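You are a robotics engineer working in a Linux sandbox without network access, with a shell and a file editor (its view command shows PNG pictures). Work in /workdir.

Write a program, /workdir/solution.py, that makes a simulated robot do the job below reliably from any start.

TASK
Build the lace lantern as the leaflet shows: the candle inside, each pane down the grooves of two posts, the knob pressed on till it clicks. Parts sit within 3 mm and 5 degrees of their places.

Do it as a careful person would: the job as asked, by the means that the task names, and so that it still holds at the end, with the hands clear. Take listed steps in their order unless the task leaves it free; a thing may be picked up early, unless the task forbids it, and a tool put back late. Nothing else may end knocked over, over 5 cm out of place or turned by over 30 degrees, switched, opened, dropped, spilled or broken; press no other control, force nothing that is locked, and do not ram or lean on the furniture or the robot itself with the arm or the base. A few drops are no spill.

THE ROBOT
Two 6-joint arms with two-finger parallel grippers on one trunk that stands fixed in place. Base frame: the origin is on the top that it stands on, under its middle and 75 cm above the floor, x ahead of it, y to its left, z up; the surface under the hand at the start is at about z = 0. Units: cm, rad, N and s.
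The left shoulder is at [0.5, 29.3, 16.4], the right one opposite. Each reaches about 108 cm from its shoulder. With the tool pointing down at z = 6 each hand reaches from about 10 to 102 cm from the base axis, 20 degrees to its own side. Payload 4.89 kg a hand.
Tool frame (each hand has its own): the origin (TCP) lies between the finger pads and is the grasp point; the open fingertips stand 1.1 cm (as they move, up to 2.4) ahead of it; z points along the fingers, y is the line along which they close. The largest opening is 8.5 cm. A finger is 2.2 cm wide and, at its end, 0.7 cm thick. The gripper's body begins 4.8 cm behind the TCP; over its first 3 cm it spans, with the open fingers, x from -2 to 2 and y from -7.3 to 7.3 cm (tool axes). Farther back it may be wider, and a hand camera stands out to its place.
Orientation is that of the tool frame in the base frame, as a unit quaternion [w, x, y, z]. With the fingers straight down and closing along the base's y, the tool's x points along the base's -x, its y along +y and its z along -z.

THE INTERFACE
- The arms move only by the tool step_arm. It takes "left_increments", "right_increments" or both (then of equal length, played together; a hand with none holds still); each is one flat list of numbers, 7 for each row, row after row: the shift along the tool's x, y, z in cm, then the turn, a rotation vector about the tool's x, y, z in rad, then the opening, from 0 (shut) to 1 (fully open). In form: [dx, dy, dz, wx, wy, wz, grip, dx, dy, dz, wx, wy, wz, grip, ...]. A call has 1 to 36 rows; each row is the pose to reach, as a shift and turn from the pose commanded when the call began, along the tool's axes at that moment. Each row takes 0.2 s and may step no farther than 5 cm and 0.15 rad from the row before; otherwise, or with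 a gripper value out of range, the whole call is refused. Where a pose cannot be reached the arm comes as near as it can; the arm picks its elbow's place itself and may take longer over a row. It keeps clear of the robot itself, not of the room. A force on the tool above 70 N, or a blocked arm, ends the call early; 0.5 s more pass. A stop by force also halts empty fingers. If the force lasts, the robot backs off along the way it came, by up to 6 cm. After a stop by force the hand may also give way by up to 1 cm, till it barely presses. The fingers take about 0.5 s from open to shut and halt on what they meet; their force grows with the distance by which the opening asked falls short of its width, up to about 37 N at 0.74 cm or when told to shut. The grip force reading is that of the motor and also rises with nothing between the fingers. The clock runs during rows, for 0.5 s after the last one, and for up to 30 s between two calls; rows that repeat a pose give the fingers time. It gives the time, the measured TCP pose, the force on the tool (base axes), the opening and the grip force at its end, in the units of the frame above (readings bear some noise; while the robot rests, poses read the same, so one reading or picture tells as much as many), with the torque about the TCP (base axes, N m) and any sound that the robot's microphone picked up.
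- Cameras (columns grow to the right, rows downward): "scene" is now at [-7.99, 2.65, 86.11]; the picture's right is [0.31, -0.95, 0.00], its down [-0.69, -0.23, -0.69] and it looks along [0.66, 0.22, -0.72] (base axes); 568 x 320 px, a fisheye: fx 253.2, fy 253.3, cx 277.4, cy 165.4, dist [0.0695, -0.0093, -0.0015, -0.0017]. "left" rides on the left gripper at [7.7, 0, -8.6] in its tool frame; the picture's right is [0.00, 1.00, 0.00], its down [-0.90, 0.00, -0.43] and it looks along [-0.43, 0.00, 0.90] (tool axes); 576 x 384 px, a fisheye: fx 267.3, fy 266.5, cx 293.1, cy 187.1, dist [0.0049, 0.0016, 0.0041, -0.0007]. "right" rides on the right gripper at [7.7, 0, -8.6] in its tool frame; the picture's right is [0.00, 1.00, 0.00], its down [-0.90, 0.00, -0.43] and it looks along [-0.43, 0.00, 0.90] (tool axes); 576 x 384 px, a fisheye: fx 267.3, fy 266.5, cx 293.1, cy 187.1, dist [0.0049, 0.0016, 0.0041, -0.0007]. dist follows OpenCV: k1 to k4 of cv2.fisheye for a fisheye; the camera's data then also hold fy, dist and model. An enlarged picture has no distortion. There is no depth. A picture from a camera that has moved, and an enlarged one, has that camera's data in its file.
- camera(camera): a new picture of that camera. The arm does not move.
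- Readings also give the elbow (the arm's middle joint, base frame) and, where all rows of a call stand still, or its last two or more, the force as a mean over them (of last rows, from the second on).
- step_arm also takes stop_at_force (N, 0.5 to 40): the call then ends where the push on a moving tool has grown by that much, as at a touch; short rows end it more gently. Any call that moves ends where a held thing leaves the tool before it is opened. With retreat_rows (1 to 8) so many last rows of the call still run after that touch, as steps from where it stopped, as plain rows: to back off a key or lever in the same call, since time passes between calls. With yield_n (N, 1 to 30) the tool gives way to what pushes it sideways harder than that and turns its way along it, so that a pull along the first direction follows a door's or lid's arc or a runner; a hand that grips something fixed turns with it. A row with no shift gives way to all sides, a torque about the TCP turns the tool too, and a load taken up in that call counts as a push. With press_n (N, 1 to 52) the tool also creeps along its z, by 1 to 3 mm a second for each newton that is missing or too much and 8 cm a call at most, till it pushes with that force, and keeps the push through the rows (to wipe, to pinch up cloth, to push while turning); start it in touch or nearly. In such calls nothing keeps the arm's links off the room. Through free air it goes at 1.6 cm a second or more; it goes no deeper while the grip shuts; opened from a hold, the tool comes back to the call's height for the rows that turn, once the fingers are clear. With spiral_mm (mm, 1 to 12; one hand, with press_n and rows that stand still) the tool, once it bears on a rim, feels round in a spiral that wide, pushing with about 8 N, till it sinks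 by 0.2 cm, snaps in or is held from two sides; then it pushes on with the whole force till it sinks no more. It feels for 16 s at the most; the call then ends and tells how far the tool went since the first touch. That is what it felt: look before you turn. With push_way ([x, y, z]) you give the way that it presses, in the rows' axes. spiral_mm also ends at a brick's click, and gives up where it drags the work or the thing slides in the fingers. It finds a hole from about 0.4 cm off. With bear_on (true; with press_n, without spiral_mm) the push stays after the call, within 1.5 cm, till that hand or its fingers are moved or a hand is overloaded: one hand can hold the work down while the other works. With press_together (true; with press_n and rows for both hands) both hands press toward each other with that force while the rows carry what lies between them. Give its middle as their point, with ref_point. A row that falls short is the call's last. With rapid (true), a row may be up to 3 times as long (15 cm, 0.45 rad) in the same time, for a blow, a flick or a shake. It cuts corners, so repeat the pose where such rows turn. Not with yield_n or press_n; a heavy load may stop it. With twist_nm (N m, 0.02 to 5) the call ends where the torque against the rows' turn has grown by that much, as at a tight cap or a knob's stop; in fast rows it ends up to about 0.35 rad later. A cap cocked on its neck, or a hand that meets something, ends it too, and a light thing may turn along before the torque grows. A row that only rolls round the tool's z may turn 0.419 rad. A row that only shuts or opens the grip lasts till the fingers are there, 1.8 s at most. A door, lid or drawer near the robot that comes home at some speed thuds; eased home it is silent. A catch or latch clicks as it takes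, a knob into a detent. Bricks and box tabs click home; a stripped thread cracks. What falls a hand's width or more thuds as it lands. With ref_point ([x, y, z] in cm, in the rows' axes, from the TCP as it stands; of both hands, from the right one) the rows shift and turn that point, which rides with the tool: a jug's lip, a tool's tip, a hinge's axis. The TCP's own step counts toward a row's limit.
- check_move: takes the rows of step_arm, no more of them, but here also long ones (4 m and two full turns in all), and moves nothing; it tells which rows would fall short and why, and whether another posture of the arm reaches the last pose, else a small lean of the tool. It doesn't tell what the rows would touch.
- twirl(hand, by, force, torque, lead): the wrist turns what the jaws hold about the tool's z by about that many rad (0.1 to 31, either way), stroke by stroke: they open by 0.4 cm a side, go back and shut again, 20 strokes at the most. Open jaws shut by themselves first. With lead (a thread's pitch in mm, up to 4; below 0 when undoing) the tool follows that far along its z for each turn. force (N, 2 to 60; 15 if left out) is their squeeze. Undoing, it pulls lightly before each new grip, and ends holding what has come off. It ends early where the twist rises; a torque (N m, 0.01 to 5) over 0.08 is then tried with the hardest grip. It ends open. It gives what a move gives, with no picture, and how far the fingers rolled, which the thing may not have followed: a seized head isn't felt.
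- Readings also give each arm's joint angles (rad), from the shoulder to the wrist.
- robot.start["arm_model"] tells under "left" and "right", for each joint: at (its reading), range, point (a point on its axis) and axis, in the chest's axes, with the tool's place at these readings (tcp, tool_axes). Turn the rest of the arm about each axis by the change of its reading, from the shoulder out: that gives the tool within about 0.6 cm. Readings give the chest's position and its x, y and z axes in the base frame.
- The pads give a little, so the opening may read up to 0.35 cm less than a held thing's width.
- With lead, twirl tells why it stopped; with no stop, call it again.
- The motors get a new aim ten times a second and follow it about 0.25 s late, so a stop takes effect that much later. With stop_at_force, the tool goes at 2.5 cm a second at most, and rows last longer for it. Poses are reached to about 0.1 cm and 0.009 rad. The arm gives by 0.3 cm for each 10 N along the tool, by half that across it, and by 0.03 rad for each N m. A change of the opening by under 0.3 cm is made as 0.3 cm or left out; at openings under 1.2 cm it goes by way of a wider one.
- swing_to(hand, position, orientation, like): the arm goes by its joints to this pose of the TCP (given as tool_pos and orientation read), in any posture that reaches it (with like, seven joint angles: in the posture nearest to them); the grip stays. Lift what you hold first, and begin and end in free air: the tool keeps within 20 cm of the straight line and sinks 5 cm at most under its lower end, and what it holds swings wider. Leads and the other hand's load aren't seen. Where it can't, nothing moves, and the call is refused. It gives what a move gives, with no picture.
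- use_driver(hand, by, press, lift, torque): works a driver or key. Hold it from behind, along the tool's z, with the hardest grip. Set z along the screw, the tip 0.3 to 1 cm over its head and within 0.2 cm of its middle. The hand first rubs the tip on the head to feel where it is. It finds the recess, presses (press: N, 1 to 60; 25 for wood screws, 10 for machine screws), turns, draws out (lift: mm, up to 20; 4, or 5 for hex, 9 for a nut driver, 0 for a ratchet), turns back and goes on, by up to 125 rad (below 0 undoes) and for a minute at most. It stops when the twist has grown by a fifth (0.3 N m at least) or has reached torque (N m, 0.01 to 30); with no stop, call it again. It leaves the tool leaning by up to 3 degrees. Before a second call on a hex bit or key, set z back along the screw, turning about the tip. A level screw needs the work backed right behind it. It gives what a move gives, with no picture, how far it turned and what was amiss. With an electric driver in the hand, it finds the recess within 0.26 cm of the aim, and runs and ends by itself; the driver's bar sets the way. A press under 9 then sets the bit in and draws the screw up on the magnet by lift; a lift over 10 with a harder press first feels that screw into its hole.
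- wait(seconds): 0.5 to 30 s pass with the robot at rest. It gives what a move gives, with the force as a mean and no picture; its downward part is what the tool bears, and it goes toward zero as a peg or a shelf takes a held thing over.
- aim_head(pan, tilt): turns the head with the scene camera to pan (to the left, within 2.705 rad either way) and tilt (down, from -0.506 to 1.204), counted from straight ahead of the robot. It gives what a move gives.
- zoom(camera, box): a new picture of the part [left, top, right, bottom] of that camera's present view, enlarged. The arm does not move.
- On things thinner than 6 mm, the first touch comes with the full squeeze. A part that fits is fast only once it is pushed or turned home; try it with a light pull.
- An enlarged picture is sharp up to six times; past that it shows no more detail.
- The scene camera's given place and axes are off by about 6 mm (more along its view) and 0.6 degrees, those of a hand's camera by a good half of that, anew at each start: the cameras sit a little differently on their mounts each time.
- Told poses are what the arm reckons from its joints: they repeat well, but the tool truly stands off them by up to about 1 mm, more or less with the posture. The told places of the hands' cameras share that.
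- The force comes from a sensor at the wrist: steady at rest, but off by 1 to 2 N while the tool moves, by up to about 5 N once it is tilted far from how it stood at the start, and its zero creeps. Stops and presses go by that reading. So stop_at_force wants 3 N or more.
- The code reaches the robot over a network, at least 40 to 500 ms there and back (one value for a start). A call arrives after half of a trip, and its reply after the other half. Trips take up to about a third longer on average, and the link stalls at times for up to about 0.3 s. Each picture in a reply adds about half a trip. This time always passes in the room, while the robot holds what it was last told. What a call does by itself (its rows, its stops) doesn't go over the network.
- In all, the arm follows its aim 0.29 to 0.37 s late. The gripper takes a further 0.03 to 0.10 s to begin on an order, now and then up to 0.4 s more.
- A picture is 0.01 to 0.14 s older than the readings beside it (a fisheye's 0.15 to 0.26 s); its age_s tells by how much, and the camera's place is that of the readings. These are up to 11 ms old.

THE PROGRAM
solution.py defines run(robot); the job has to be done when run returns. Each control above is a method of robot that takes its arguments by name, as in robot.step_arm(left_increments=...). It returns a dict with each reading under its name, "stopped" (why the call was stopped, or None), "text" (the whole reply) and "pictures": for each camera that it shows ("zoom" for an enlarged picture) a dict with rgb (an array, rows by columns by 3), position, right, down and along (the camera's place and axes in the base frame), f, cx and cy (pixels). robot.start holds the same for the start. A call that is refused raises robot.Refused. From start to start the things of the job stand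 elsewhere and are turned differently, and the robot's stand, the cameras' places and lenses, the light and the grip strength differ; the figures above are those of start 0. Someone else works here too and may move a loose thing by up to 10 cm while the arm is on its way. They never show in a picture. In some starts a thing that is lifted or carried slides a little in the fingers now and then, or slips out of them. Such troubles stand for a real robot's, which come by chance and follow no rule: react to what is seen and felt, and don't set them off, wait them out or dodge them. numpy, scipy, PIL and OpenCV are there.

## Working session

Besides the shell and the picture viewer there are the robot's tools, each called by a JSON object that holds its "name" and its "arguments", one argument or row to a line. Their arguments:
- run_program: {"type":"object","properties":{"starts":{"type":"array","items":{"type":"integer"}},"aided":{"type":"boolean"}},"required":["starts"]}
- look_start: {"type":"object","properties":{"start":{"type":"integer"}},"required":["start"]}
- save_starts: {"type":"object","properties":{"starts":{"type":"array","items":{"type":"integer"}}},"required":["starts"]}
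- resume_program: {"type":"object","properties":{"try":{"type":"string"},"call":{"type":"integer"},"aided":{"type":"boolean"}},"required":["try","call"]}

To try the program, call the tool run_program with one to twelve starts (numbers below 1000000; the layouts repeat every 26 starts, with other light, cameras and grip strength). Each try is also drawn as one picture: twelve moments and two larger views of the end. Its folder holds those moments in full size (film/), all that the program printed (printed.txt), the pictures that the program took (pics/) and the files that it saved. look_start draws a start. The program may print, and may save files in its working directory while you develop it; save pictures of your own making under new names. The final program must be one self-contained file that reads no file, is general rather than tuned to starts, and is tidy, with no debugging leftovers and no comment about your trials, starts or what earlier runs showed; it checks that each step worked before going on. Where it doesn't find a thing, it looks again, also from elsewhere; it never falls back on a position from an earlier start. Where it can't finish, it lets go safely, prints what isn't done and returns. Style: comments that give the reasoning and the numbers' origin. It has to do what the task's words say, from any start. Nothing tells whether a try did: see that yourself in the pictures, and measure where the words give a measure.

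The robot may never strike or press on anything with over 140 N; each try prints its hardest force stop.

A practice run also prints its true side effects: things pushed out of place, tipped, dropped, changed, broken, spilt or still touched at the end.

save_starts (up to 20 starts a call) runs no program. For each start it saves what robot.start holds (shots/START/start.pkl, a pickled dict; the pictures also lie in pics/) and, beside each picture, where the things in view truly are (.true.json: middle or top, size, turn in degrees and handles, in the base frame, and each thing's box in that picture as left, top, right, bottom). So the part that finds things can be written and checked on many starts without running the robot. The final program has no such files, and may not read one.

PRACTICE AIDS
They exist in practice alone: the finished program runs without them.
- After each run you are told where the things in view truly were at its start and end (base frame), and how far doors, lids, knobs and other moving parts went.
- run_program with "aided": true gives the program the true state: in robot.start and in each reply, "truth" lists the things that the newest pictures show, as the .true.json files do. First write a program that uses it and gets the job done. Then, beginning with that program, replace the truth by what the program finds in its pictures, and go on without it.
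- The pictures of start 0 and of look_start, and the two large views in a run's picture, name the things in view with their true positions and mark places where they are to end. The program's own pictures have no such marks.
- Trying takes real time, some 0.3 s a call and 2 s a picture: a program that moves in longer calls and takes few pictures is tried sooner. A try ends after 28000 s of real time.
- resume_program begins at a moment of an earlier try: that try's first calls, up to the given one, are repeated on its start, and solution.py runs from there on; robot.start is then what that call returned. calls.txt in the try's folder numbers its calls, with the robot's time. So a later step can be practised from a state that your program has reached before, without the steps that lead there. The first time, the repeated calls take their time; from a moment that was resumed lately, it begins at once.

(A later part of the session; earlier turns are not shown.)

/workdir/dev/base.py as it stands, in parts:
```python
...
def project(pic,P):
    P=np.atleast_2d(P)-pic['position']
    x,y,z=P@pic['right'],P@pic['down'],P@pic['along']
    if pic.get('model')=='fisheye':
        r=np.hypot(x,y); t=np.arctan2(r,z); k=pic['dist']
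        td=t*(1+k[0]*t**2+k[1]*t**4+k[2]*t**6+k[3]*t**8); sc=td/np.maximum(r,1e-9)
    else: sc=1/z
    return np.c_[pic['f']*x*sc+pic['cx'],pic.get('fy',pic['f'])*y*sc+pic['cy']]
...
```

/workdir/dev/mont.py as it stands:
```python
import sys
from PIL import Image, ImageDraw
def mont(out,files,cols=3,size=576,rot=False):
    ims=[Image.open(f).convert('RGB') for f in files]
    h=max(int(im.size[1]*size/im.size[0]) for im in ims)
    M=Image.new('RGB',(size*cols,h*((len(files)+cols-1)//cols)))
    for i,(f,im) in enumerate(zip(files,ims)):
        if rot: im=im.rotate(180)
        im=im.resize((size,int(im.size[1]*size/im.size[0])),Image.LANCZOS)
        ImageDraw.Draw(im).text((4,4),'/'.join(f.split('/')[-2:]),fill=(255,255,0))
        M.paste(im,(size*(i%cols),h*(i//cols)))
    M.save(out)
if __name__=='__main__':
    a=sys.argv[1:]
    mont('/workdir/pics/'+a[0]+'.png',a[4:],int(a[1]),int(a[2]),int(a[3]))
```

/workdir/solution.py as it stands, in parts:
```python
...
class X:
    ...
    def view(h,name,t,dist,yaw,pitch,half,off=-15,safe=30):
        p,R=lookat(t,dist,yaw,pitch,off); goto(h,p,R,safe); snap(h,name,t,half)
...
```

{"name": "run_program", "arguments": {
  "starts": [0],
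  "aided": true
}}

```text
start 0: the program ran to its end; ended at 319 s after 194 calls; force stops 0; side effects: none; picture: runs/007_start0/film.png
truly, at the start (base frame, cm): lantern base middle [30.0, -4.9, 1.1], turned -59.0 degrees; candle cup middle [21.5, 34.7, 0.9], turned -117.0 degrees; flameless candle middle [12.3, 28.4, 3.2], turned 175.0 degrees; corner post middle [11.4, 8.7, 8.0], turned -55.0 degrees; lace pane middle [27.3, -31.8, 6.6], turned -54.0 degrees; corner post middle [16.3, 12.2, 8.0], turned 35.0 degrees; lace pane middle [30.9, -29.2, 6.6], turned -54.0 degrees; corner post middle [14.8, 3.8, 8.0], turned -55.0 degrees; lace pane middle [34.6, -26.5, 6.6], turned -54.0 degrees; corner post middle [19.7, 7.2, 8.0], turned -145.0 degrees; lace pane middle [38.2, -23.9, 6.6], turned -54.0 degrees; top frame middle [38.2, 16.6, 0.6], turned -79.0 degrees; lantern roof middle [49.1, -40.3, 3.5], turned -32.0 degrees; roof knob middle [20.9, -14.7, 1.6], turned -156.0 degrees; leaflet middle [58.4, 5.2, 13.3], turned -80.0 degrees; pane rack middle [32.8, -27.8, 1.5], turned -54.0 degrees
truly, at the end (base frame, cm): lantern base middle [30.0, -4.9, 1.1], turned -59.0 degrees; candle cup middle [21.5, 34.7, 0.9], turned -117.0 degrees; flameless candle middle [12.3, 28.4, 3.2], turned 175.0 degrees; corner post middle [11.4, 8.7, 8.0], turned -55.0 degrees; lace pane middle [27.3, -31.8, 6.6], turned -54.0 degrees; corner post middle [16.3, 12.2, 8.0], turned 35.0 degrees; lace pane middle [30.9, -29.2, 6.6], turned -54.0 degrees; corner post middle [14.8, 3.8, 8.0], turned -55.0 degrees; lace pane middle [34.6, -26.5, 6.6], turned -54.0 degrees; corner post middle [19.7, 7.2, 8.0], turned -145.0 degrees; lace pane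 middle [38.2, -23.9, 6.6], turned -54.0 degrees; top frame middle [38.2, 16.6, 0.6], turned -79.0 degrees; lantern roof middle [49.1, -40.3, 3.5], turned -32.0 degrees; roof knob middle [20.9, -14.7, 1.6], turned -156.0 degrees; pane rack middle [32.8, -27.8, 1.5], turned -54.0 degrees
err [ 0.   -0.12 -0.04] [-0.0019 -0.0005  0.0022]
err [-0.04 -0.04 -0.01] [-0.0028 -0.0057 -0.0057]
err [0.01 0.   0.04] [0.001  0.0039 0.006 ]
err [0.01 0.01 0.02] [-0.0016  0.0058  0.0022]
err [0.01 0.01 0.  ] [0.0014 0.0014 0.    ]
err [0.06 0.02 0.07] [ 0.0019  0.0005 -0.0016]
err [-0.01 -0.03 -0.08] [-0.0014  0.0014  0.0028]
err [-0.02 -0.01  0.04] [ 0.0004 -0.0063 -0.0022]
err [ 0.01 -0.01  0.03] [0.0014 0.0025 0.0047]
err [ 0.01  0.   -0.01] [-0.0028  0.      0.0028]
err [-0.004  0.001  0.091] [-0.0045  0.0006  0.0069]
err [-1.931  7.096  9.361] [ 0.0025 -0.0025 -0.7968]
err [ 0.035  0.055 -0.008] [ 0.0004 -0.004   0.0004]
err [-0.086  0.074  0.053] [ 0.0007  0.     -0.0007]
err [-0.062  0.148 -0.005] [0.0088 0.0018 0.0016]
err [ 0.011 -0.019 -0.01 ] [ 0.0024  0.0042 -0.0028]
err [-0.034  0.005 -0.079] [ 0.002  -0.0012 -0.0037]
err [-0.071 -0.048  0.005] [-0.0067  0.0048 -0.004 ]
err [0.03  0.1   0.055] [ 0.0027  0.0009 -0.0005]
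err [ 0.058  0.069 -0.005] [ 0.0043  0.0036 -0.0017]
err [0.02  0.02  0.015] [ 0.0076  0.0024 -0.0015]
err [-0.014  0.017  0.061] [-0.0013  0.0043  0.004 ]
err [-0.046 -0.095  0.028] [-0.0025 -0.0014  0.0036]
err [-0.106  0.034 -0.054] [ 0.0002  0.0042 -0.0021]
err [ 0.091 -0.044  0.058] [ 0.0054  0.0017 -0.0045]
err [ 0.052  0.082 -0.031] [0.0051 0.0052 0.0006]
err [-0.04 -0.06  0.04] [ 0.      0.     -0.0022]
err [ 0.04 -0.01  0.01] [-0.     -0.0028  0.    ]
err [-0.01 -0.03  0.  ] [-0.0033 -0.003   0.0022]
err [ 0.01  0.01 -0.01] [-0.0009  0.0044 -0.0086]
err [ 0.   -0.01  0.  ] [ 0.0028  0.0057 -0.    ]
err [-0.03  0.04  0.04] [ 0.0042 -0.0073 -0.0003]
err [ 0.01 -0.02 -0.03] [-0.     -0.0028 -0.0028]
err [ 0.01 -0.02 -0.04] [-0.0019 -0.0005  0.0003]
err [ 0.05 -0.01  0.04] [ 0.0049  0.0028 -0.0086]
err [ 0.04 -0.01  0.01] [-0.0028 -0.     -0.0014]
err [ 0.069  0.08  -0.012] [0.006 0.002 0.   ]
err [-0.04  -0.015  1.296] [-0.0018 -0.0025  0.0002]
err [-6.0000e-03 -9.0000e-03  1.7345e+01] [-0.0025 -0.0005 -0.0004]
1 8.52
0.6 5.12
0.35 3.0
0.2 1.73
0.04 0.43
0 0.0
```

```bash
cd /workdir/runs/007_start0; python3 ../../dev/mont.py a 3 576 0 grip1.png grip0.6.png grip0.35.png grip0.2.png grip0.04.png grip0.png; python3 ../../dev/mont.py b 4 440 1 base_16_-150.png base_32_30.png base_wide.png base_t1.png frame2.png cup2.png candle1.png posts0.png knob2.png panes2.png rroof2.png rroof3.png
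```

```text
(no output)
```

View /workdir/pics/a.png

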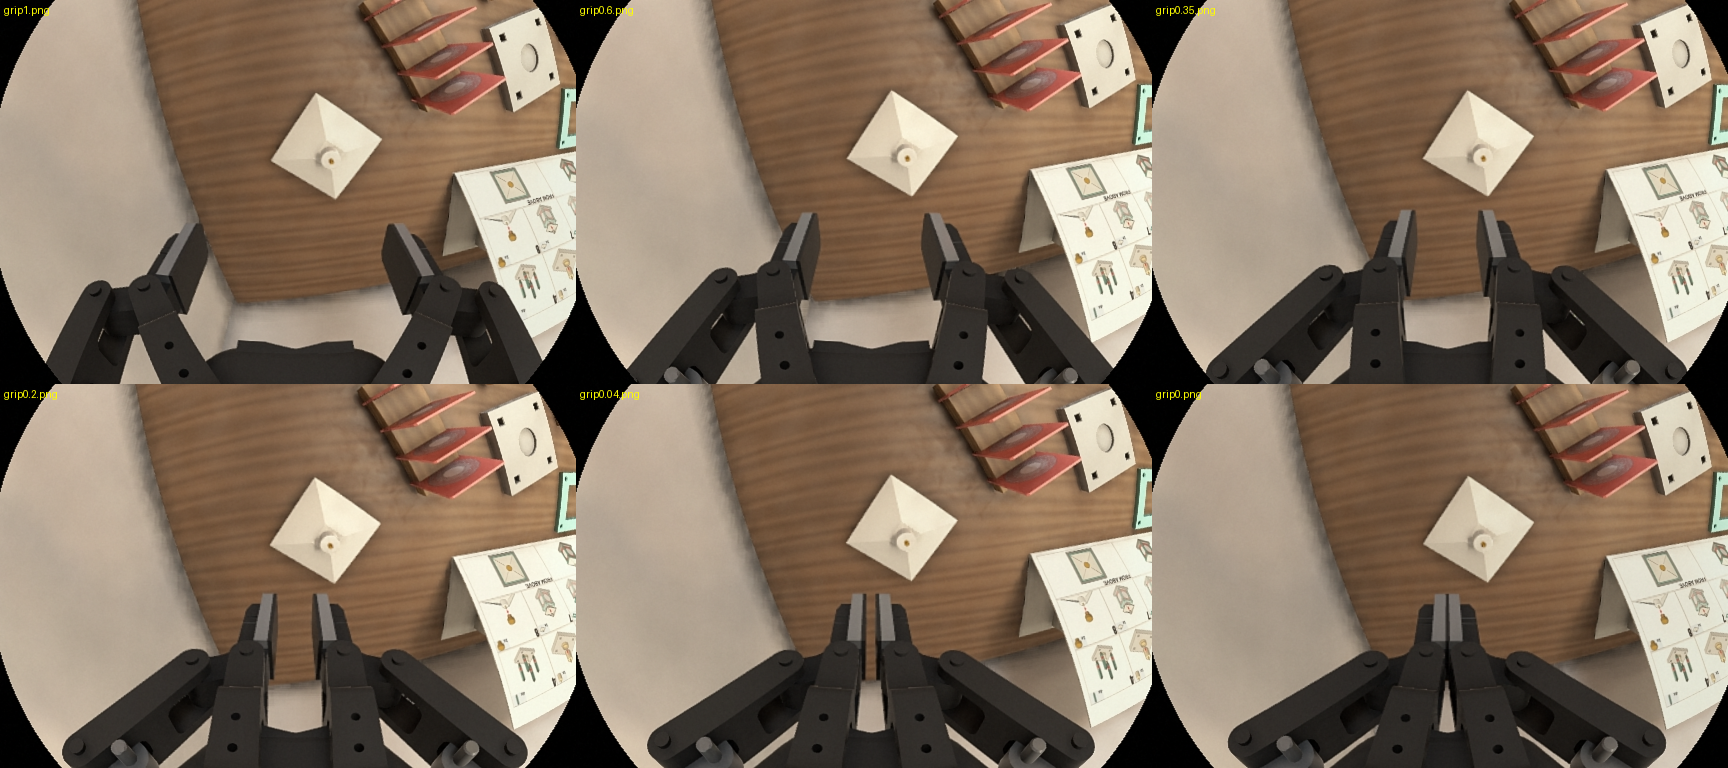

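View /workdir/pics/b.png

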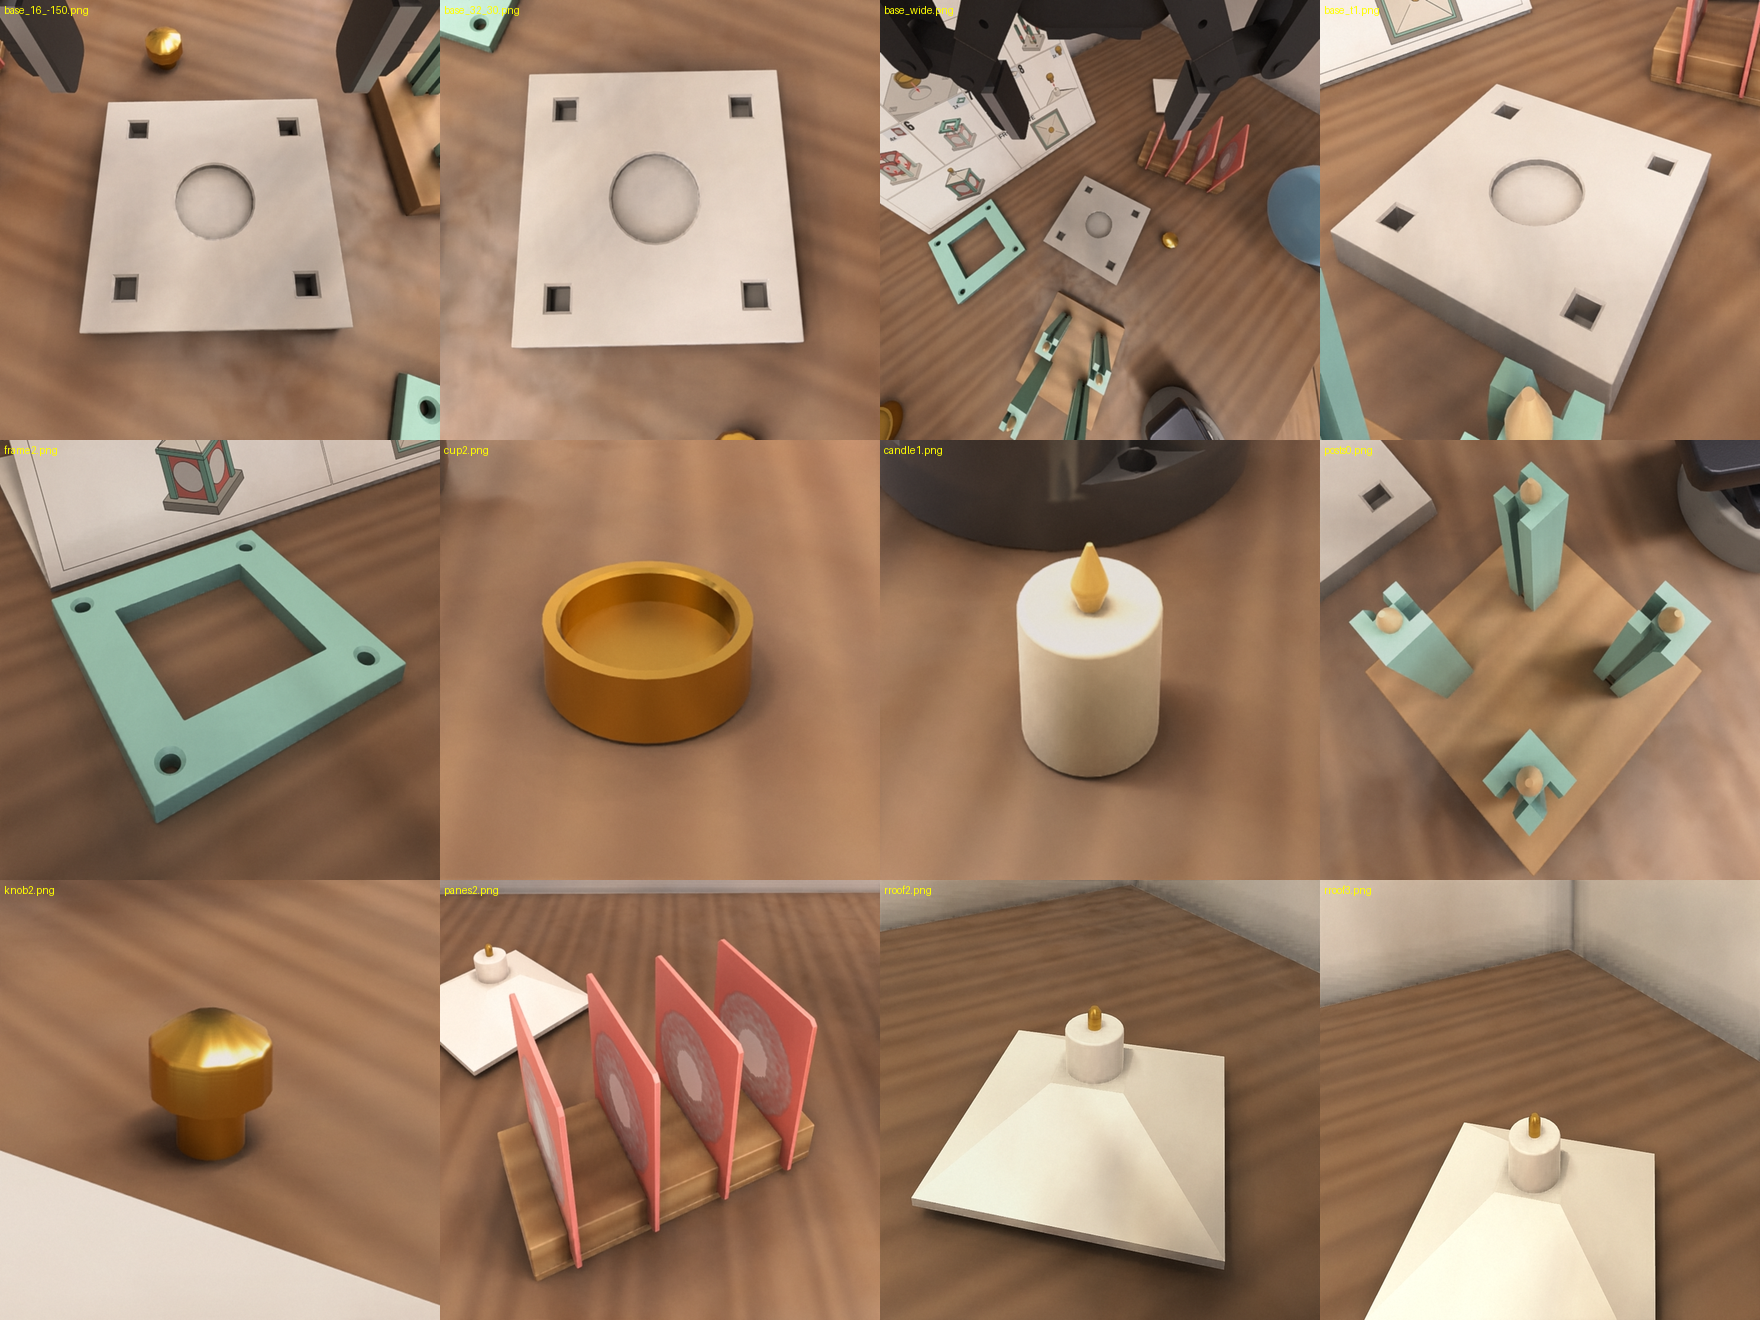

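```bash
cd /workdir; cat > dev/p1_geom.py <<'EOF'
import itertools
import re

import cv2
import numpy as np
from scipy.spatial.transform import Rotation

# --------------------------------------------------------------------------
# Poses: 4 x 4 matrices, in cm
# --------------------------------------------------------------------------

UP = np.array([0.0, 0.0, 1.0])
QUARTER = np.pi / 2


def pose(position=(0, 0, 0), turn=(0, 0, 0)):
    """The pose at a position, turned by a rotation vector."""
    T = np.eye(4)
    angle = np.linalg.norm(turn)
    if angle > 0:
        T[:3, :3] = cv2.Rodrigues(np.asarray(turn, float))[0]
    T[:3, 3] = position
    return T


def level(x, y, z, yaw=0.0):
    return pose((x, y, z), (0, 0, yaw))


def inverse(T):
    result = np.eye(4)
    result[:3, :3] = T[:3, :3].T
    result[:3, 3] = -T[:3, :3].T @ T[:3, 3]
    return result


def carry(T, points):
    return np.asarray(points, float) @ T[:3, :3].T + T[:3, 3]


def shifted(T, shift):
    result = T.copy()
    result[:3, 3] += shift
    return result


def turn_of(T):
    return Rotation.from_matrix(T[:3, :3]).as_rotvec()


def yaw_of(T):
    return np.arctan2(T[1, 0], T[0, 0])


def tilt_of(T):
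    return np.arccos(np.clip(T[2, 2], -1, 1))


def wrap(angle, period=2 * np.pi):
    return (angle + period / 2) % period - period / 2


def unit(vectors):
    vectors = np.asarray(vectors, float)
    return vectors / np.maximum(np.linalg.norm(vectors, axis=-1, keepdims=True), 1e-12)


def fingers_down(position, yaw, lean=0.0):
    """Tool pose with the fingers down; its camera is on the side opposite to the heading `yaw`.

    A positive lean turns the fingers, about their closing line, toward the camera's side."""
    return level(*position, yaw) @ pose(turn=(0, np.pi + lean, 0))
EOF
cat > dev/p2_view.py <<'EOF'


# --------------------------------------------------------------------------
# Pictures
# --------------------------------------------------------------------------

class View:
    """A picture with its camera. `told` is the camera's pose as the robot gives it."""

    def __init__(self, picture, mount=np.eye(4)):
        self.rgb = np.asarray(picture["rgb"])
        self.told = np.eye(4)
        axes = np.column_stack([picture["right"], picture["down"], picture["along"]])
        left, _, right = np.linalg.svd(axes)
        self.told[:3, :3], self.told[:3, 3] = left @ right, picture["position"]
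        self.focal = np.array([picture["f"], picture.get("fy", picture["f"])], float)
        self.centre = np.array([picture["cx"], picture["cy"]], float)
        self.fisheye = np.asarray(picture["dist"]) if picture.get("model") == "fisheye" else None
        self.size = np.array(self.rgb.shape[1::-1])
        self.smooth = cv2.GaussianBlur(self.rgb.astype(np.float32), (0, 0), 0.8)
        self.screens = []
        self.remount(mount)

    def remount(self, mount):
        self.camera = self.told @ mount
        self.eye = self.camera[:3, 3]

    def project(self, points):
        local = (np.asarray(points, float) - self.eye) @ self.camera[:3, :3]
        if self.fisheye is None:
            scale = 1 / np.maximum(local[..., 2], 1e-3)
        else:
            radius = np.maximum(np.hypot(local[..., 0], local[..., 1]), 1e-9)
            angle = np.minimum(np.arctan2(radius, local[..., 2]), 1.45)
            scale = self.bent(angle) / radius
        return local[..., :2] * scale[..., None] * self.focal + self.centre

    def bent(self, angle):
        k, square = self.fisheye, angle * angle
        return angle * (1 + square * (k[0] + square * (k[1] + square * (k[2] + square * k[3]))))

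    def rays(self, pixels):
        flat = (np.asarray(pixels, float) - self.centre) / self.focal
        if self.fisheye is not None:
            radius = np.maximum(np.linalg.norm(flat, axis=-1), 1e-9)
            angles = np.linspace(0, 1.45, 300)
            flat = flat * (np.tan(np.interp(radius, self.bent(angles), angles)) / radius)[..., None]
        return unit(np.concatenate([flat, np.ones_like(flat[..., :1])], -1) @ self.camera[:3, :3].T)

    def on_plane(self, pixels, height):
        rays = self.rays(pixels)
        return self.eye + rays * ((height - self.eye[2]) / np.minimum(rays[..., 2], -1e-3))[..., None]

    def holds(self, pixels, border=2):
        return np.all((pixels >= border) & (pixels <= self.size - 1 - border), axis=-1)

    def pixels_per_cm(self, point):
        return self.focal[0] / np.linalg.norm(point - self.eye)


def sample(image, pixels):
    """Bilinear samples of an image at an array of pixels of any shape."""
    flat = np.asarray(pixels, np.float32).reshape(-1, 2)
    padded = np.zeros((-(-max(len(flat), 1) // 1024) * 1024, 2), np.float32)
    padded[:len(flat)] = flat
    values = cv2.remap(image, padded.reshape(-1, 1024, 2), None, cv2.INTER_LINEAR,
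                       borderMode=cv2.BORDER_REPLICATE)
    return values.reshape((-1,) + image.shape[2:])[:len(flat)].reshape(pixels.shape[:-1] + image.shape[2:])


# --------------------------------------------------------------------------
# Shapes: the edges a part shows and the solids that hide things behind them
# --------------------------------------------------------------------------

class Solid:
    """A convex solid, normals . x <= offsets."""

    def __init__(self, normals, offsets):
        self.normals, self.offsets = np.asarray(normals, float), np.asarray(offsets, float)

    @staticmethod
    def box(low, high):
        return Solid(np.vstack([np.eye(3), -np.eye(3)]), np.r_[high, -np.asarray(low, float)])

    @staticmethod
    def taper(sides, radius0, z0, radius1, z1):
        """A frustum about z; the radii reach to the middles of its sides."""
        angles = 2 * np.pi * np.arange(sides) / sides
        slope = (radius1 - radius0) / (z1 - z0)
        normals = np.c_[np.cos(angles), np.sin(angles), np.full(sides, -slope)] / np.hypot(1, slope)
        offsets = np.full(sides, (radius0 - slope * z0) / np.hypot(1, slope))
        return Solid(np.vstack([normals, UP, -UP]), np.r_[offsets, z1, -z0])

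    def moved(self, T):
        normals = self.normals @ T[:3, :3].T
        return Solid(normals, self.offsets + normals @ T[:3, 3])

    def hides(self, points, eye, grow=0.0):
        """Whether the lines from the points to the eye pass through the solid."""
        room = self.offsets + grow - points @ self.normals.T
        rate = (eye - points) @ self.normals.T
        when = room / np.where(np.abs(rate) < 1e-9, 1e-9, rate)
        enter = np.where(rate < 0, when, 0).max(-1)
        leave = np.where(rate >= 0, when, 1).min(-1)
        return np.maximum(enter, 0) < np.minimum(leave, 1)


class Shape:
    def __init__(self):
        self.points, self.tangents = np.zeros((0, 3)), np.zeros((0, 3))
        self.barrels, self.solids = [], []

    def line(self, start, end, step):
        """An edge, sampled away from its ends, where other edges disturb the picture."""
        start, end = np.asarray(start, float), np.asarray(end, float)
        count = max(2, int(round(np.linalg.norm(end - start) / step)))
        share = (np.arange(count) + 1) / (count + 1)
        self.add(start + share[:, None] * (end - start), np.tile(unit(end - start), (count, 1)))

    def loop(self, corners, step):
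        for start, end in zip(corners, np.roll(corners, -1, axis=0)):
            self.line(start, end, step)

    def ring(self, radius, z, count, x=0.0, y=0.0):
        angles = 2 * np.pi * np.arange(count) / count
        cos, sin = np.cos(angles), np.sin(angles)
        self.add(np.c_[x + radius * cos, y + radius * sin, np.full(count, z)], np.c_[-sin, cos, 0 * cos])

    def barrel(self, radius0, z0, radius1, z1, count):
        """A round wall about z: its outline depends on where it is seen from."""
        self.barrels.append((radius0, z0, radius1, z1, count))
        self.solids.append(Solid.taper(20, radius0 * 0.985, z0, radius1 * 0.985, z1))

    def add(self, points, tangents):
        self.points = np.vstack([self.points, points])
        self.tangents = np.vstack([self.tangents, tangents])

    def edges(self, eye):
        """Edge points and directions that the shape itself leaves in view of an eye in its frame."""
        points, tangents = [self.points], [self.tangents]
        for radius0, z0, radius1, z1, count in self.barrels:
            at_eye = radius0 + (radius1 - radius0) * (eye[2] - z0) / (z1 - z0)
            distance = np.hypot(eye[0], eye[1])
            if abs(at_eye) < distance:
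                share = (np.arange(count) + 1) / (count + 1)
                for side in (-1, 1):
                    angle = np.arctan2(eye[1], eye[0]) + side * np.arccos(at_eye / distance)
                    way = np.array([np.cos(angle), np.sin(angle), 0])
                    start, end = radius0 * way + z0 * UP, radius1 * way + z1 * UP
                    points.append(start + share[:, None] * (end - start))
                    tangents.append(np.tile(unit(end - start), (count, 1)))
        points, tangents = np.vstack(points), np.vstack(tangents)
        hidden = np.zeros(len(points), bool)
        for solid in self.solids:
            hidden |= solid.hides(points, eye, -0.01)
        return points[~hidden], tangents[~hidden]


def square(half, z, x=0.0, y=0.0):
    return np.array([[x + half, y + half, z], [x - half, y + half, z],
                     [x - half, y - half, z], [x + half, y - half, z]])


# --------------------------------------------------------------------------
# Fitting a shape's edges to pictures
# --------------------------------------------------------------------------

class Match:
    """For each edge point of a shape in view, the picture's edges across it within `reach` px."""

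    def __init__(self, view, shape, T, reach, screens=()):
        points, tangents = shape.edges(carry(inverse(T), view.eye))
        world = carry(T, points)
        pixels = view.project(world)
        along = view.project(carry(T, points + 0.01 * tangents)) - pixels
        # Edges seen nearly end on have no direction in the picture.
        keep = view.holds(pixels, 3) & (np.linalg.norm(along, axis=1) > 0.001 * view.pixels_per_cm(T[:3, 3]))
        self.total = len(points)
        for solid in list(view.screens) + list(screens):
            keep &= ~solid.hides(world, view.eye, 0.03)
        self.view, self.points, self.pixels = view, points[keep], pixels[keep]
        along = unit(along[keep])
        self.normals = np.c_[-along[:, 1], along[:, 0]]

        steps = np.arange(-np.ceil(reach) - 2, np.ceil(reach) + 2.1, 1.0)
        across = self.pixels[:, None] + steps[:, None] * self.normals[:, None]
        profile = sum(sample(view.smooth, across + slide * along[:, None]) for slide in (-1.5, 0, 1.5)) / 3
        slope = np.linalg.norm(profile[:, 2:] - profile[:, :-2], axis=2) / 2
        before, middle, after = slope[:, :-2], slope[:, 1:-1], slope[:, 2:]
        peak = (middle >= before) & (middle > after) & (middle > FAINTEST_EDGE)
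        self.offsets = steps[2:-2] + 0.5 * (before - after) / np.minimum(before - 2 * middle + after, -1e-6) * peak
        self.strength = np.where(peak, middle / (middle + CLEAR_EDGE), 0)

    def shift(self, T):
        """How far, across the edges, the points have moved in the picture at another pose."""
        return np.sum((self.view.project(carry(T, self.points)) - self.pixels) * self.normals, axis=1)

    def misfit(self, T, spread):
        """Distance to each point's likeliest edge, and the weight that this pairing deserves."""
        gaps = self.shift(T)[:, None] - self.offsets
        likely = self.strength / (1 + (gaps / spread) ** 2) ** 2
        best = np.arange(len(gaps)), likely.argmax(axis=1)
        return gaps[best], likely[best]


FAINTEST_EDGE = 2.0     # grey levels per px; grain and wood pattern mostly stay below this
CLEAR_EDGE = 6.0        # an edge this steep gets half of the full weight


def settle(matches, place, start, slack, spread, rounds=6):
    """Gauss-Newton on the numbers x, with a prior of width `slack` about 0.

    place(x) gives the shape's pose for every match. Returns x and its covariance."""
    x, slack = np.array(start, float), np.asarray(slack, float)
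    free = np.flatnonzero(slack > 0)
    for _ in range(rounds):
        poses = place(x)
        pairs = [m.misfit(T, spread) for m, T in zip(matches, poses)]
        gaps, weights = (np.concatenate(column) for column in zip(*pairs))
        here = np.concatenate([m.shift(T) for m, T in zip(matches, poses)])
        columns = []
        for index in free:
            nudged = x.copy()
            nudged[index] += 1e-4
            columns.append((np.concatenate([m.shift(T) for m, T in zip(matches, place(nudged))]) - here) / 1e-4)
        J = np.column_stack(columns)
        weights = weights / spread ** 2
        information = J.T @ (J * weights[:, None]) + np.diag(slack[free] ** -2.0)
        x[free] -= np.linalg.solve(information, J.T @ (weights * gaps) + x[free] / slack[free] ** 2)
    place(x)
    doubt = np.zeros(len(x))
    doubt[free] = np.sqrt(np.diag(np.linalg.inv(information)))
    return x, doubt
EOF
cat > dev/util.py <<'EOF'
import json,cv2,numpy as np,glob,os,pickle
def loadpic(name):
    name=name[:-4] if name.endswith('.png') else name
    d=json.load(open(name+'.json')); d['rgb']=cv2.imread(name+'.png')[:,:,::-1].copy(); return d
def overlay(view,items,name=None,up=1):
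    im=cv2.resize(view.rgb[:,:,::-1],None,fx=up,fy=up,interpolation=cv2.INTER_CUBIC).copy()
    for pts,col in items:
        for u in pts:
            if abs(u).max()<3000: cv2.circle(im,(int(round(((u[0]+.5)*up-.5)*8)),int(round(((u[1]+.5)*up-.5)*8))),9,col,-1,cv2.LINE_AA,3)
    if name: cv2.imwrite(name,im)
    return im
def grid(ims,name,cols=3,size=576):
    ims=[cv2.resize(i,(size,int(i.shape[0]*size/i.shape[1])),interpolation=cv2.INTER_AREA) for i in ims]
    h=max(i.shape[0] for i in ims); M=np.zeros((h*((len(ims)+cols-1)//cols),size*cols,3),np.uint8)
    for k,i in enumerate(ims): M[h*(k//cols):h*(k//cols)+i.shape[0],size*(k%cols):size*(k%cols+1)]=i
    cv2.imwrite('/workdir/pics/'+name+'.png',M)
EOF
cat > dev/meas1.py <<'EOF'
exec(open('/workdir/dev/p1_geom.py').read()+open('/workdir/dev/p2_view.py').read())
from util import *
np.set_printoptions(precision=4,suppress=True,linewidth=150)
D='/workdir/runs/007_start0/'
def base_shape(h=7.5,pitch=5.2,m=0.75,r=2.55):
    s=Shape(); s.loop(square(h,2.2),0.4); s.solids.append(Solid.box([-h,-h,0],[h,h,2.2]))
    return s
def calib(names,T0):
    views=[View(loadpic(D+n)) for n in names]
    S=base_shape()
    # first each view on its own
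    own=[]
    for v in views:
        x=np.zeros(6)
        place=lambda x:[T0@pose(x[:3],x[3:])]
        for reach,sp in ((30,15),(12,5),(5,1.5),(3,0.7)):
            m=[Match(v,S,place(x)[0],reach)]
            x,d=settle(m,place,x,[1,1,1,.02,.02,.05],sp)
        own.append(Match(v,S,place(x)[0],3))
        g,w=own[-1].misfit(place(x)[0],0.7)
    def place(x):
        for v in views: v.remount(pose(x[:3],x[3:6]))
        return [T0@pose(x[6:9],x[9:12])]*len(views)
    x=np.zeros(12)
    for sp in (30,10,3,1,0.7):
        x,d=settle(own,place,x,[.5]*3+[.01]*3+[1,1,1,.01,.01,.05],sp)
    print(x,d)
    for n,m in zip(names,own):
        g,w=m.misfit(place(x)[0],0.7); print(n,len(g),np.round([np.median(abs(g)),np.mean(g),w.mean()],3),end='; ')
    print()
    return pose(x[:3],x[3:6]),place(x)[0],views
if __name__=='__main__':
    T0=level(30,-4.9,0,np.radians(-59))
    ys=(-150,-90,-30,30,90)
    calib([f'base_16_{y}' for y in ys],T0)
    calib([f'base_32_{y}' for y in ys],T0)
    calib([f'base_16_{y}' for y in ys[::2]]+['base_32_-30'],T0)
    ML,TL,v=calib([f'base_{z}_{y}' for y in ys for z in (16,32)]+['base_t1','base_wide','base_native'],T0)
    ys=(150,90,30,-30,-90)
    calib([f'rbase_16_{y}' for y in ys],T0)
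    calib([f'rbase_32_{y}' for y in ys],T0)
    MR,TR,v=calib([f'rbase_{z}_{y}' for y in ys for z in (16,32)],T0)
    pickle.dump((ML,TL,MR,TR),open('/workdir/dev/cal0.pkl','wb'))
EOF
cd dev; time python3 meas1.py
```

```text
[-0.3108 -0.0277 -0.5298 -0.0021  0.007  -0.0081 -0.0506 -0.0829  0.0126  0.004   0.0006  0.0114] [0.0778 0.1614 0.336  0.0011 0.0041 0.0085 0.0021 0.0021 0.3721 0.0009 0.0009 0.0093]
base_16_-150 152 [ 0.335 -0.02   0.564]; base_16_-90 152 [0.065 0.033 0.88 ]; base_16_-30 152 [ 0.126 -0.005  0.849]; base_16_30 152 [ 0.146 -0.095  0.769]; base_16_90 152 [ 0.15  -0.085  0.726]; 
[-0.2433 -0.0705 -0.4126 -0.0019  0.003  -0.0046 -0.0411 -0.0704 -0.1096  0.0006  0.0014  0.0067] [0.0851 0.1524 0.3022 0.0015 0.0037 0.0073 0.0023 0.0021 0.334  0.0012 0.0012 0.0081]
base_32_-150 152 [0.529 0.043 0.524]; base_32_-90 152 [ 0.114 -0.038  0.849]; base_32_-30 152 [0.062 0.069 0.878]; base_32_30 152 [0.079 0.079 0.848]; base_32_90 152 [ 0.084 -0.092  0.831]; 
[-0.2684  0.0139 -0.5269 -0.0007  0.0058 -0.0129 -0.0551 -0.0787  0.0092  0.002   0.0008  0.0155] [0.0755 0.1732 0.3718 0.0004 0.0041 0.0083 0.0026 0.0027 0.4119 0.0012 0.0011 0.0093]
base_16_-150 152 [0.254 0.045 0.68 ]; base_16_-30 152 [ 0.19  -0.025  0.773]; base_16_90 152 [ 0.248 -0.117  0.687]; base_32_-30 152 [0.039 0.056 0.884]; 
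[-0.1092 -0.0219 -0.4976 -0.0016 -0.0023  0.0035 -0.0448 -0.0747 -0.0138  0.0012  0.0014 -0.0029] [0.0121 0.0071 0.0071 0.0002 0.0006 0.0012 0.0015 0.0014 0.0068 0.0006 0.0005 0.0013]
base_16_-150 152 [0.247 0.137 0.7  ]; base_32_-150 152 [0.387 0.032 0.584]; base_16_-90 152 [0.225 0.12  0.729]; base_32_-90 152 [ 0.24  -0.033  0.697]; base_16_-30 152 [ 0.189 -0.016  0.799]; base_32_-30 152 [0.125 0.088 0.818]; base_16_30 152 [ 0.142 -0.119  0.805]; base_32_30 152 [0.119 0.102 0.818]; base_16_90 152 [ 0.438 -0.029  0.491]; base_32_90 152 [ 0.106 -0.084  0.831]; base_t1 152 [ 0.079 -2.174  0.664]; base_wide 152 [ 0.27  -0.074  0.665]; base_native 152 [ 0.452 -0.019  0.42 ]; 
[-0.0312  0.3032 -0.1484 -0.0025 -0.0037 -0.002  -0.0157  0.0291  0.1227  0.0021 -0.     -0.0002] [0.0734 0.1809 0.3782 0.0011 0.0041 0.0085 0.002  0.002  0.4188 0.001  0.0008 0.0094]
rbase_16_150 152 [ 0.043 -0.017  0.901]; rbase_16_90 152 [0.267 0.047 0.733]; rbase_16_30 152 [ 0.157 -0.073  0.815]; rbase_16_-30 152 [0.132 0.008 0.858]; rbase_16_-90 152 [0.271 0.057 0.719]; 
[-0.0623  0.3005 -0.1951 -0.003  -0.0036 -0.0008 -0.0457  0.0579  0.1356  0.0032  0.0014 -0.0012] [0.086  0.1664 0.3215 0.0016 0.0039 0.0076 0.0023 0.0024 0.3561 0.0014 0.0012 0.0084]
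rbase_32_150 152 [0.216 0.057 0.754]; rbase_32_90 152 [ 0.173 -0.032  0.795]; rbase_32_30 152 [ 0.201 -0.176  0.738]; rbase_32_-30 152 [0.191 0.108 0.738]; rbase_32_-90 152 [0.057 0.036 0.89 ]; 
[-0.0515  0.4406 -0.4135 -0.0021 -0.0009 -0.0127 -0.0286  0.0431  0.4054  0.001  -0.0013  0.011 ] [0.0616 0.1587 0.3339 0.0002 0.0035 0.0074 0.0018 0.0018 0.3696 0.0008 0.0007 0.0082]
rbase_16_150 152 [ 0.406 -0.113  0.508]; rbase_32_150 152 [0.612 0.137 0.491]; rbase_16_90 152 [ 0.458 -0.117  0.47 ]; rbase_32_90 152 [0.133 0.037 0.842]; rbase_16_30 152 [ 0.218 -0.207  0.728]; rbase_32_30 152 [ 0.267 -0.1    0.69 ]; rbase_16_-30 152 [ 0.179 -0.029  0.779]; rbase_32_-30 152 [0.258 0.206 0.75 ]; rbase_16_-90 152 [0.171 0.084 0.798]; rbase_32_-90 152 [0.392 0.143 0.488]; 
real	0m2.087s
user	0m2.024s
sys	0m0.156s
```

```bash
cd /workdir/dev; cat > meas2.py <<'EOF'
exec(open('/workdir/dev/p1_geom.py').read()+open('/workdir/dev/p2_view.py').read())
from util import *
np.set_printoptions(precision=3,suppress=True,linewidth=150)
D='/workdir/runs/007_start0/'
ML,TL,MR,TR=pickle.load(open('cal0.pkl','rb'))
def V(n): return View(loadpic(D+n),MR if n.startswith('r') else ML)
def rect(v,T,half,tick,n=576):
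    a=np.linspace(-half,half,n); X,Y=np.meshgrid(a,-a)
    im=sample(v.rgb,v.project(carry(T,np.stack([X,Y,0*X],-1))))[:,:,::-1].copy()
    k=int(half/tick)
    for i in range(-k,k+1):
        for j in range(-k,k+1):
            c=(int(round((i*tick/half+1)*(n-1)/2)),int(round((j*tick/half+1)*(n-1)/2)))
            cv2.circle(im,c,2 if i%5==0 and j%5==0 else 0,(0,0,255) if (i or j) else (255,0,0),-1)
    return im
def side(v,c,half,tick):
    d=v.eye-np.array(c); d[2]=0; d=unit(d); T=np.eye(4); T[:3,0]=np.cross(UP,d); T[:3,1]=UP; T[:3,2]=d; T[:3,3]=c
    return rect(v,T,half,tick)
if __name__=='__main__':
    ims=[rect(V('base_32_30'),TL@level(5.2,5.2,2.2),1.5,0.1), rect(V('base_32_30'),TL@level(0,0,2.2),3,0.2),
      rect(V('frame1'),level(38.2,16.6,1.2,np.radians(-79))@level(4,4,0),3,0.2),
      rect(V('posts1'),level(11.4,8.7,14.2,np.radians(-55)),1.5,0.1),rect(V('cup1'),level(21.5,34.7,1.7),3,0.2),
      side(V('candle1'),[12.3,28.4,3],4,0.2),side(V('knob2'),[20.9,-14.7,2],2.5,0.1),side(V('rroof3'),[49.1,-40.3,5],2.5,0.1),
      rect(V('panes2'),level(27.3,-31.8,12.5,np.radians(-54))@pose((4,-.15,0),(QUARTER,0,0)),1.5,0.1)]
    grid(ims,'a')
EOF
python3 meas2.py
```

```text
(no output)
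```

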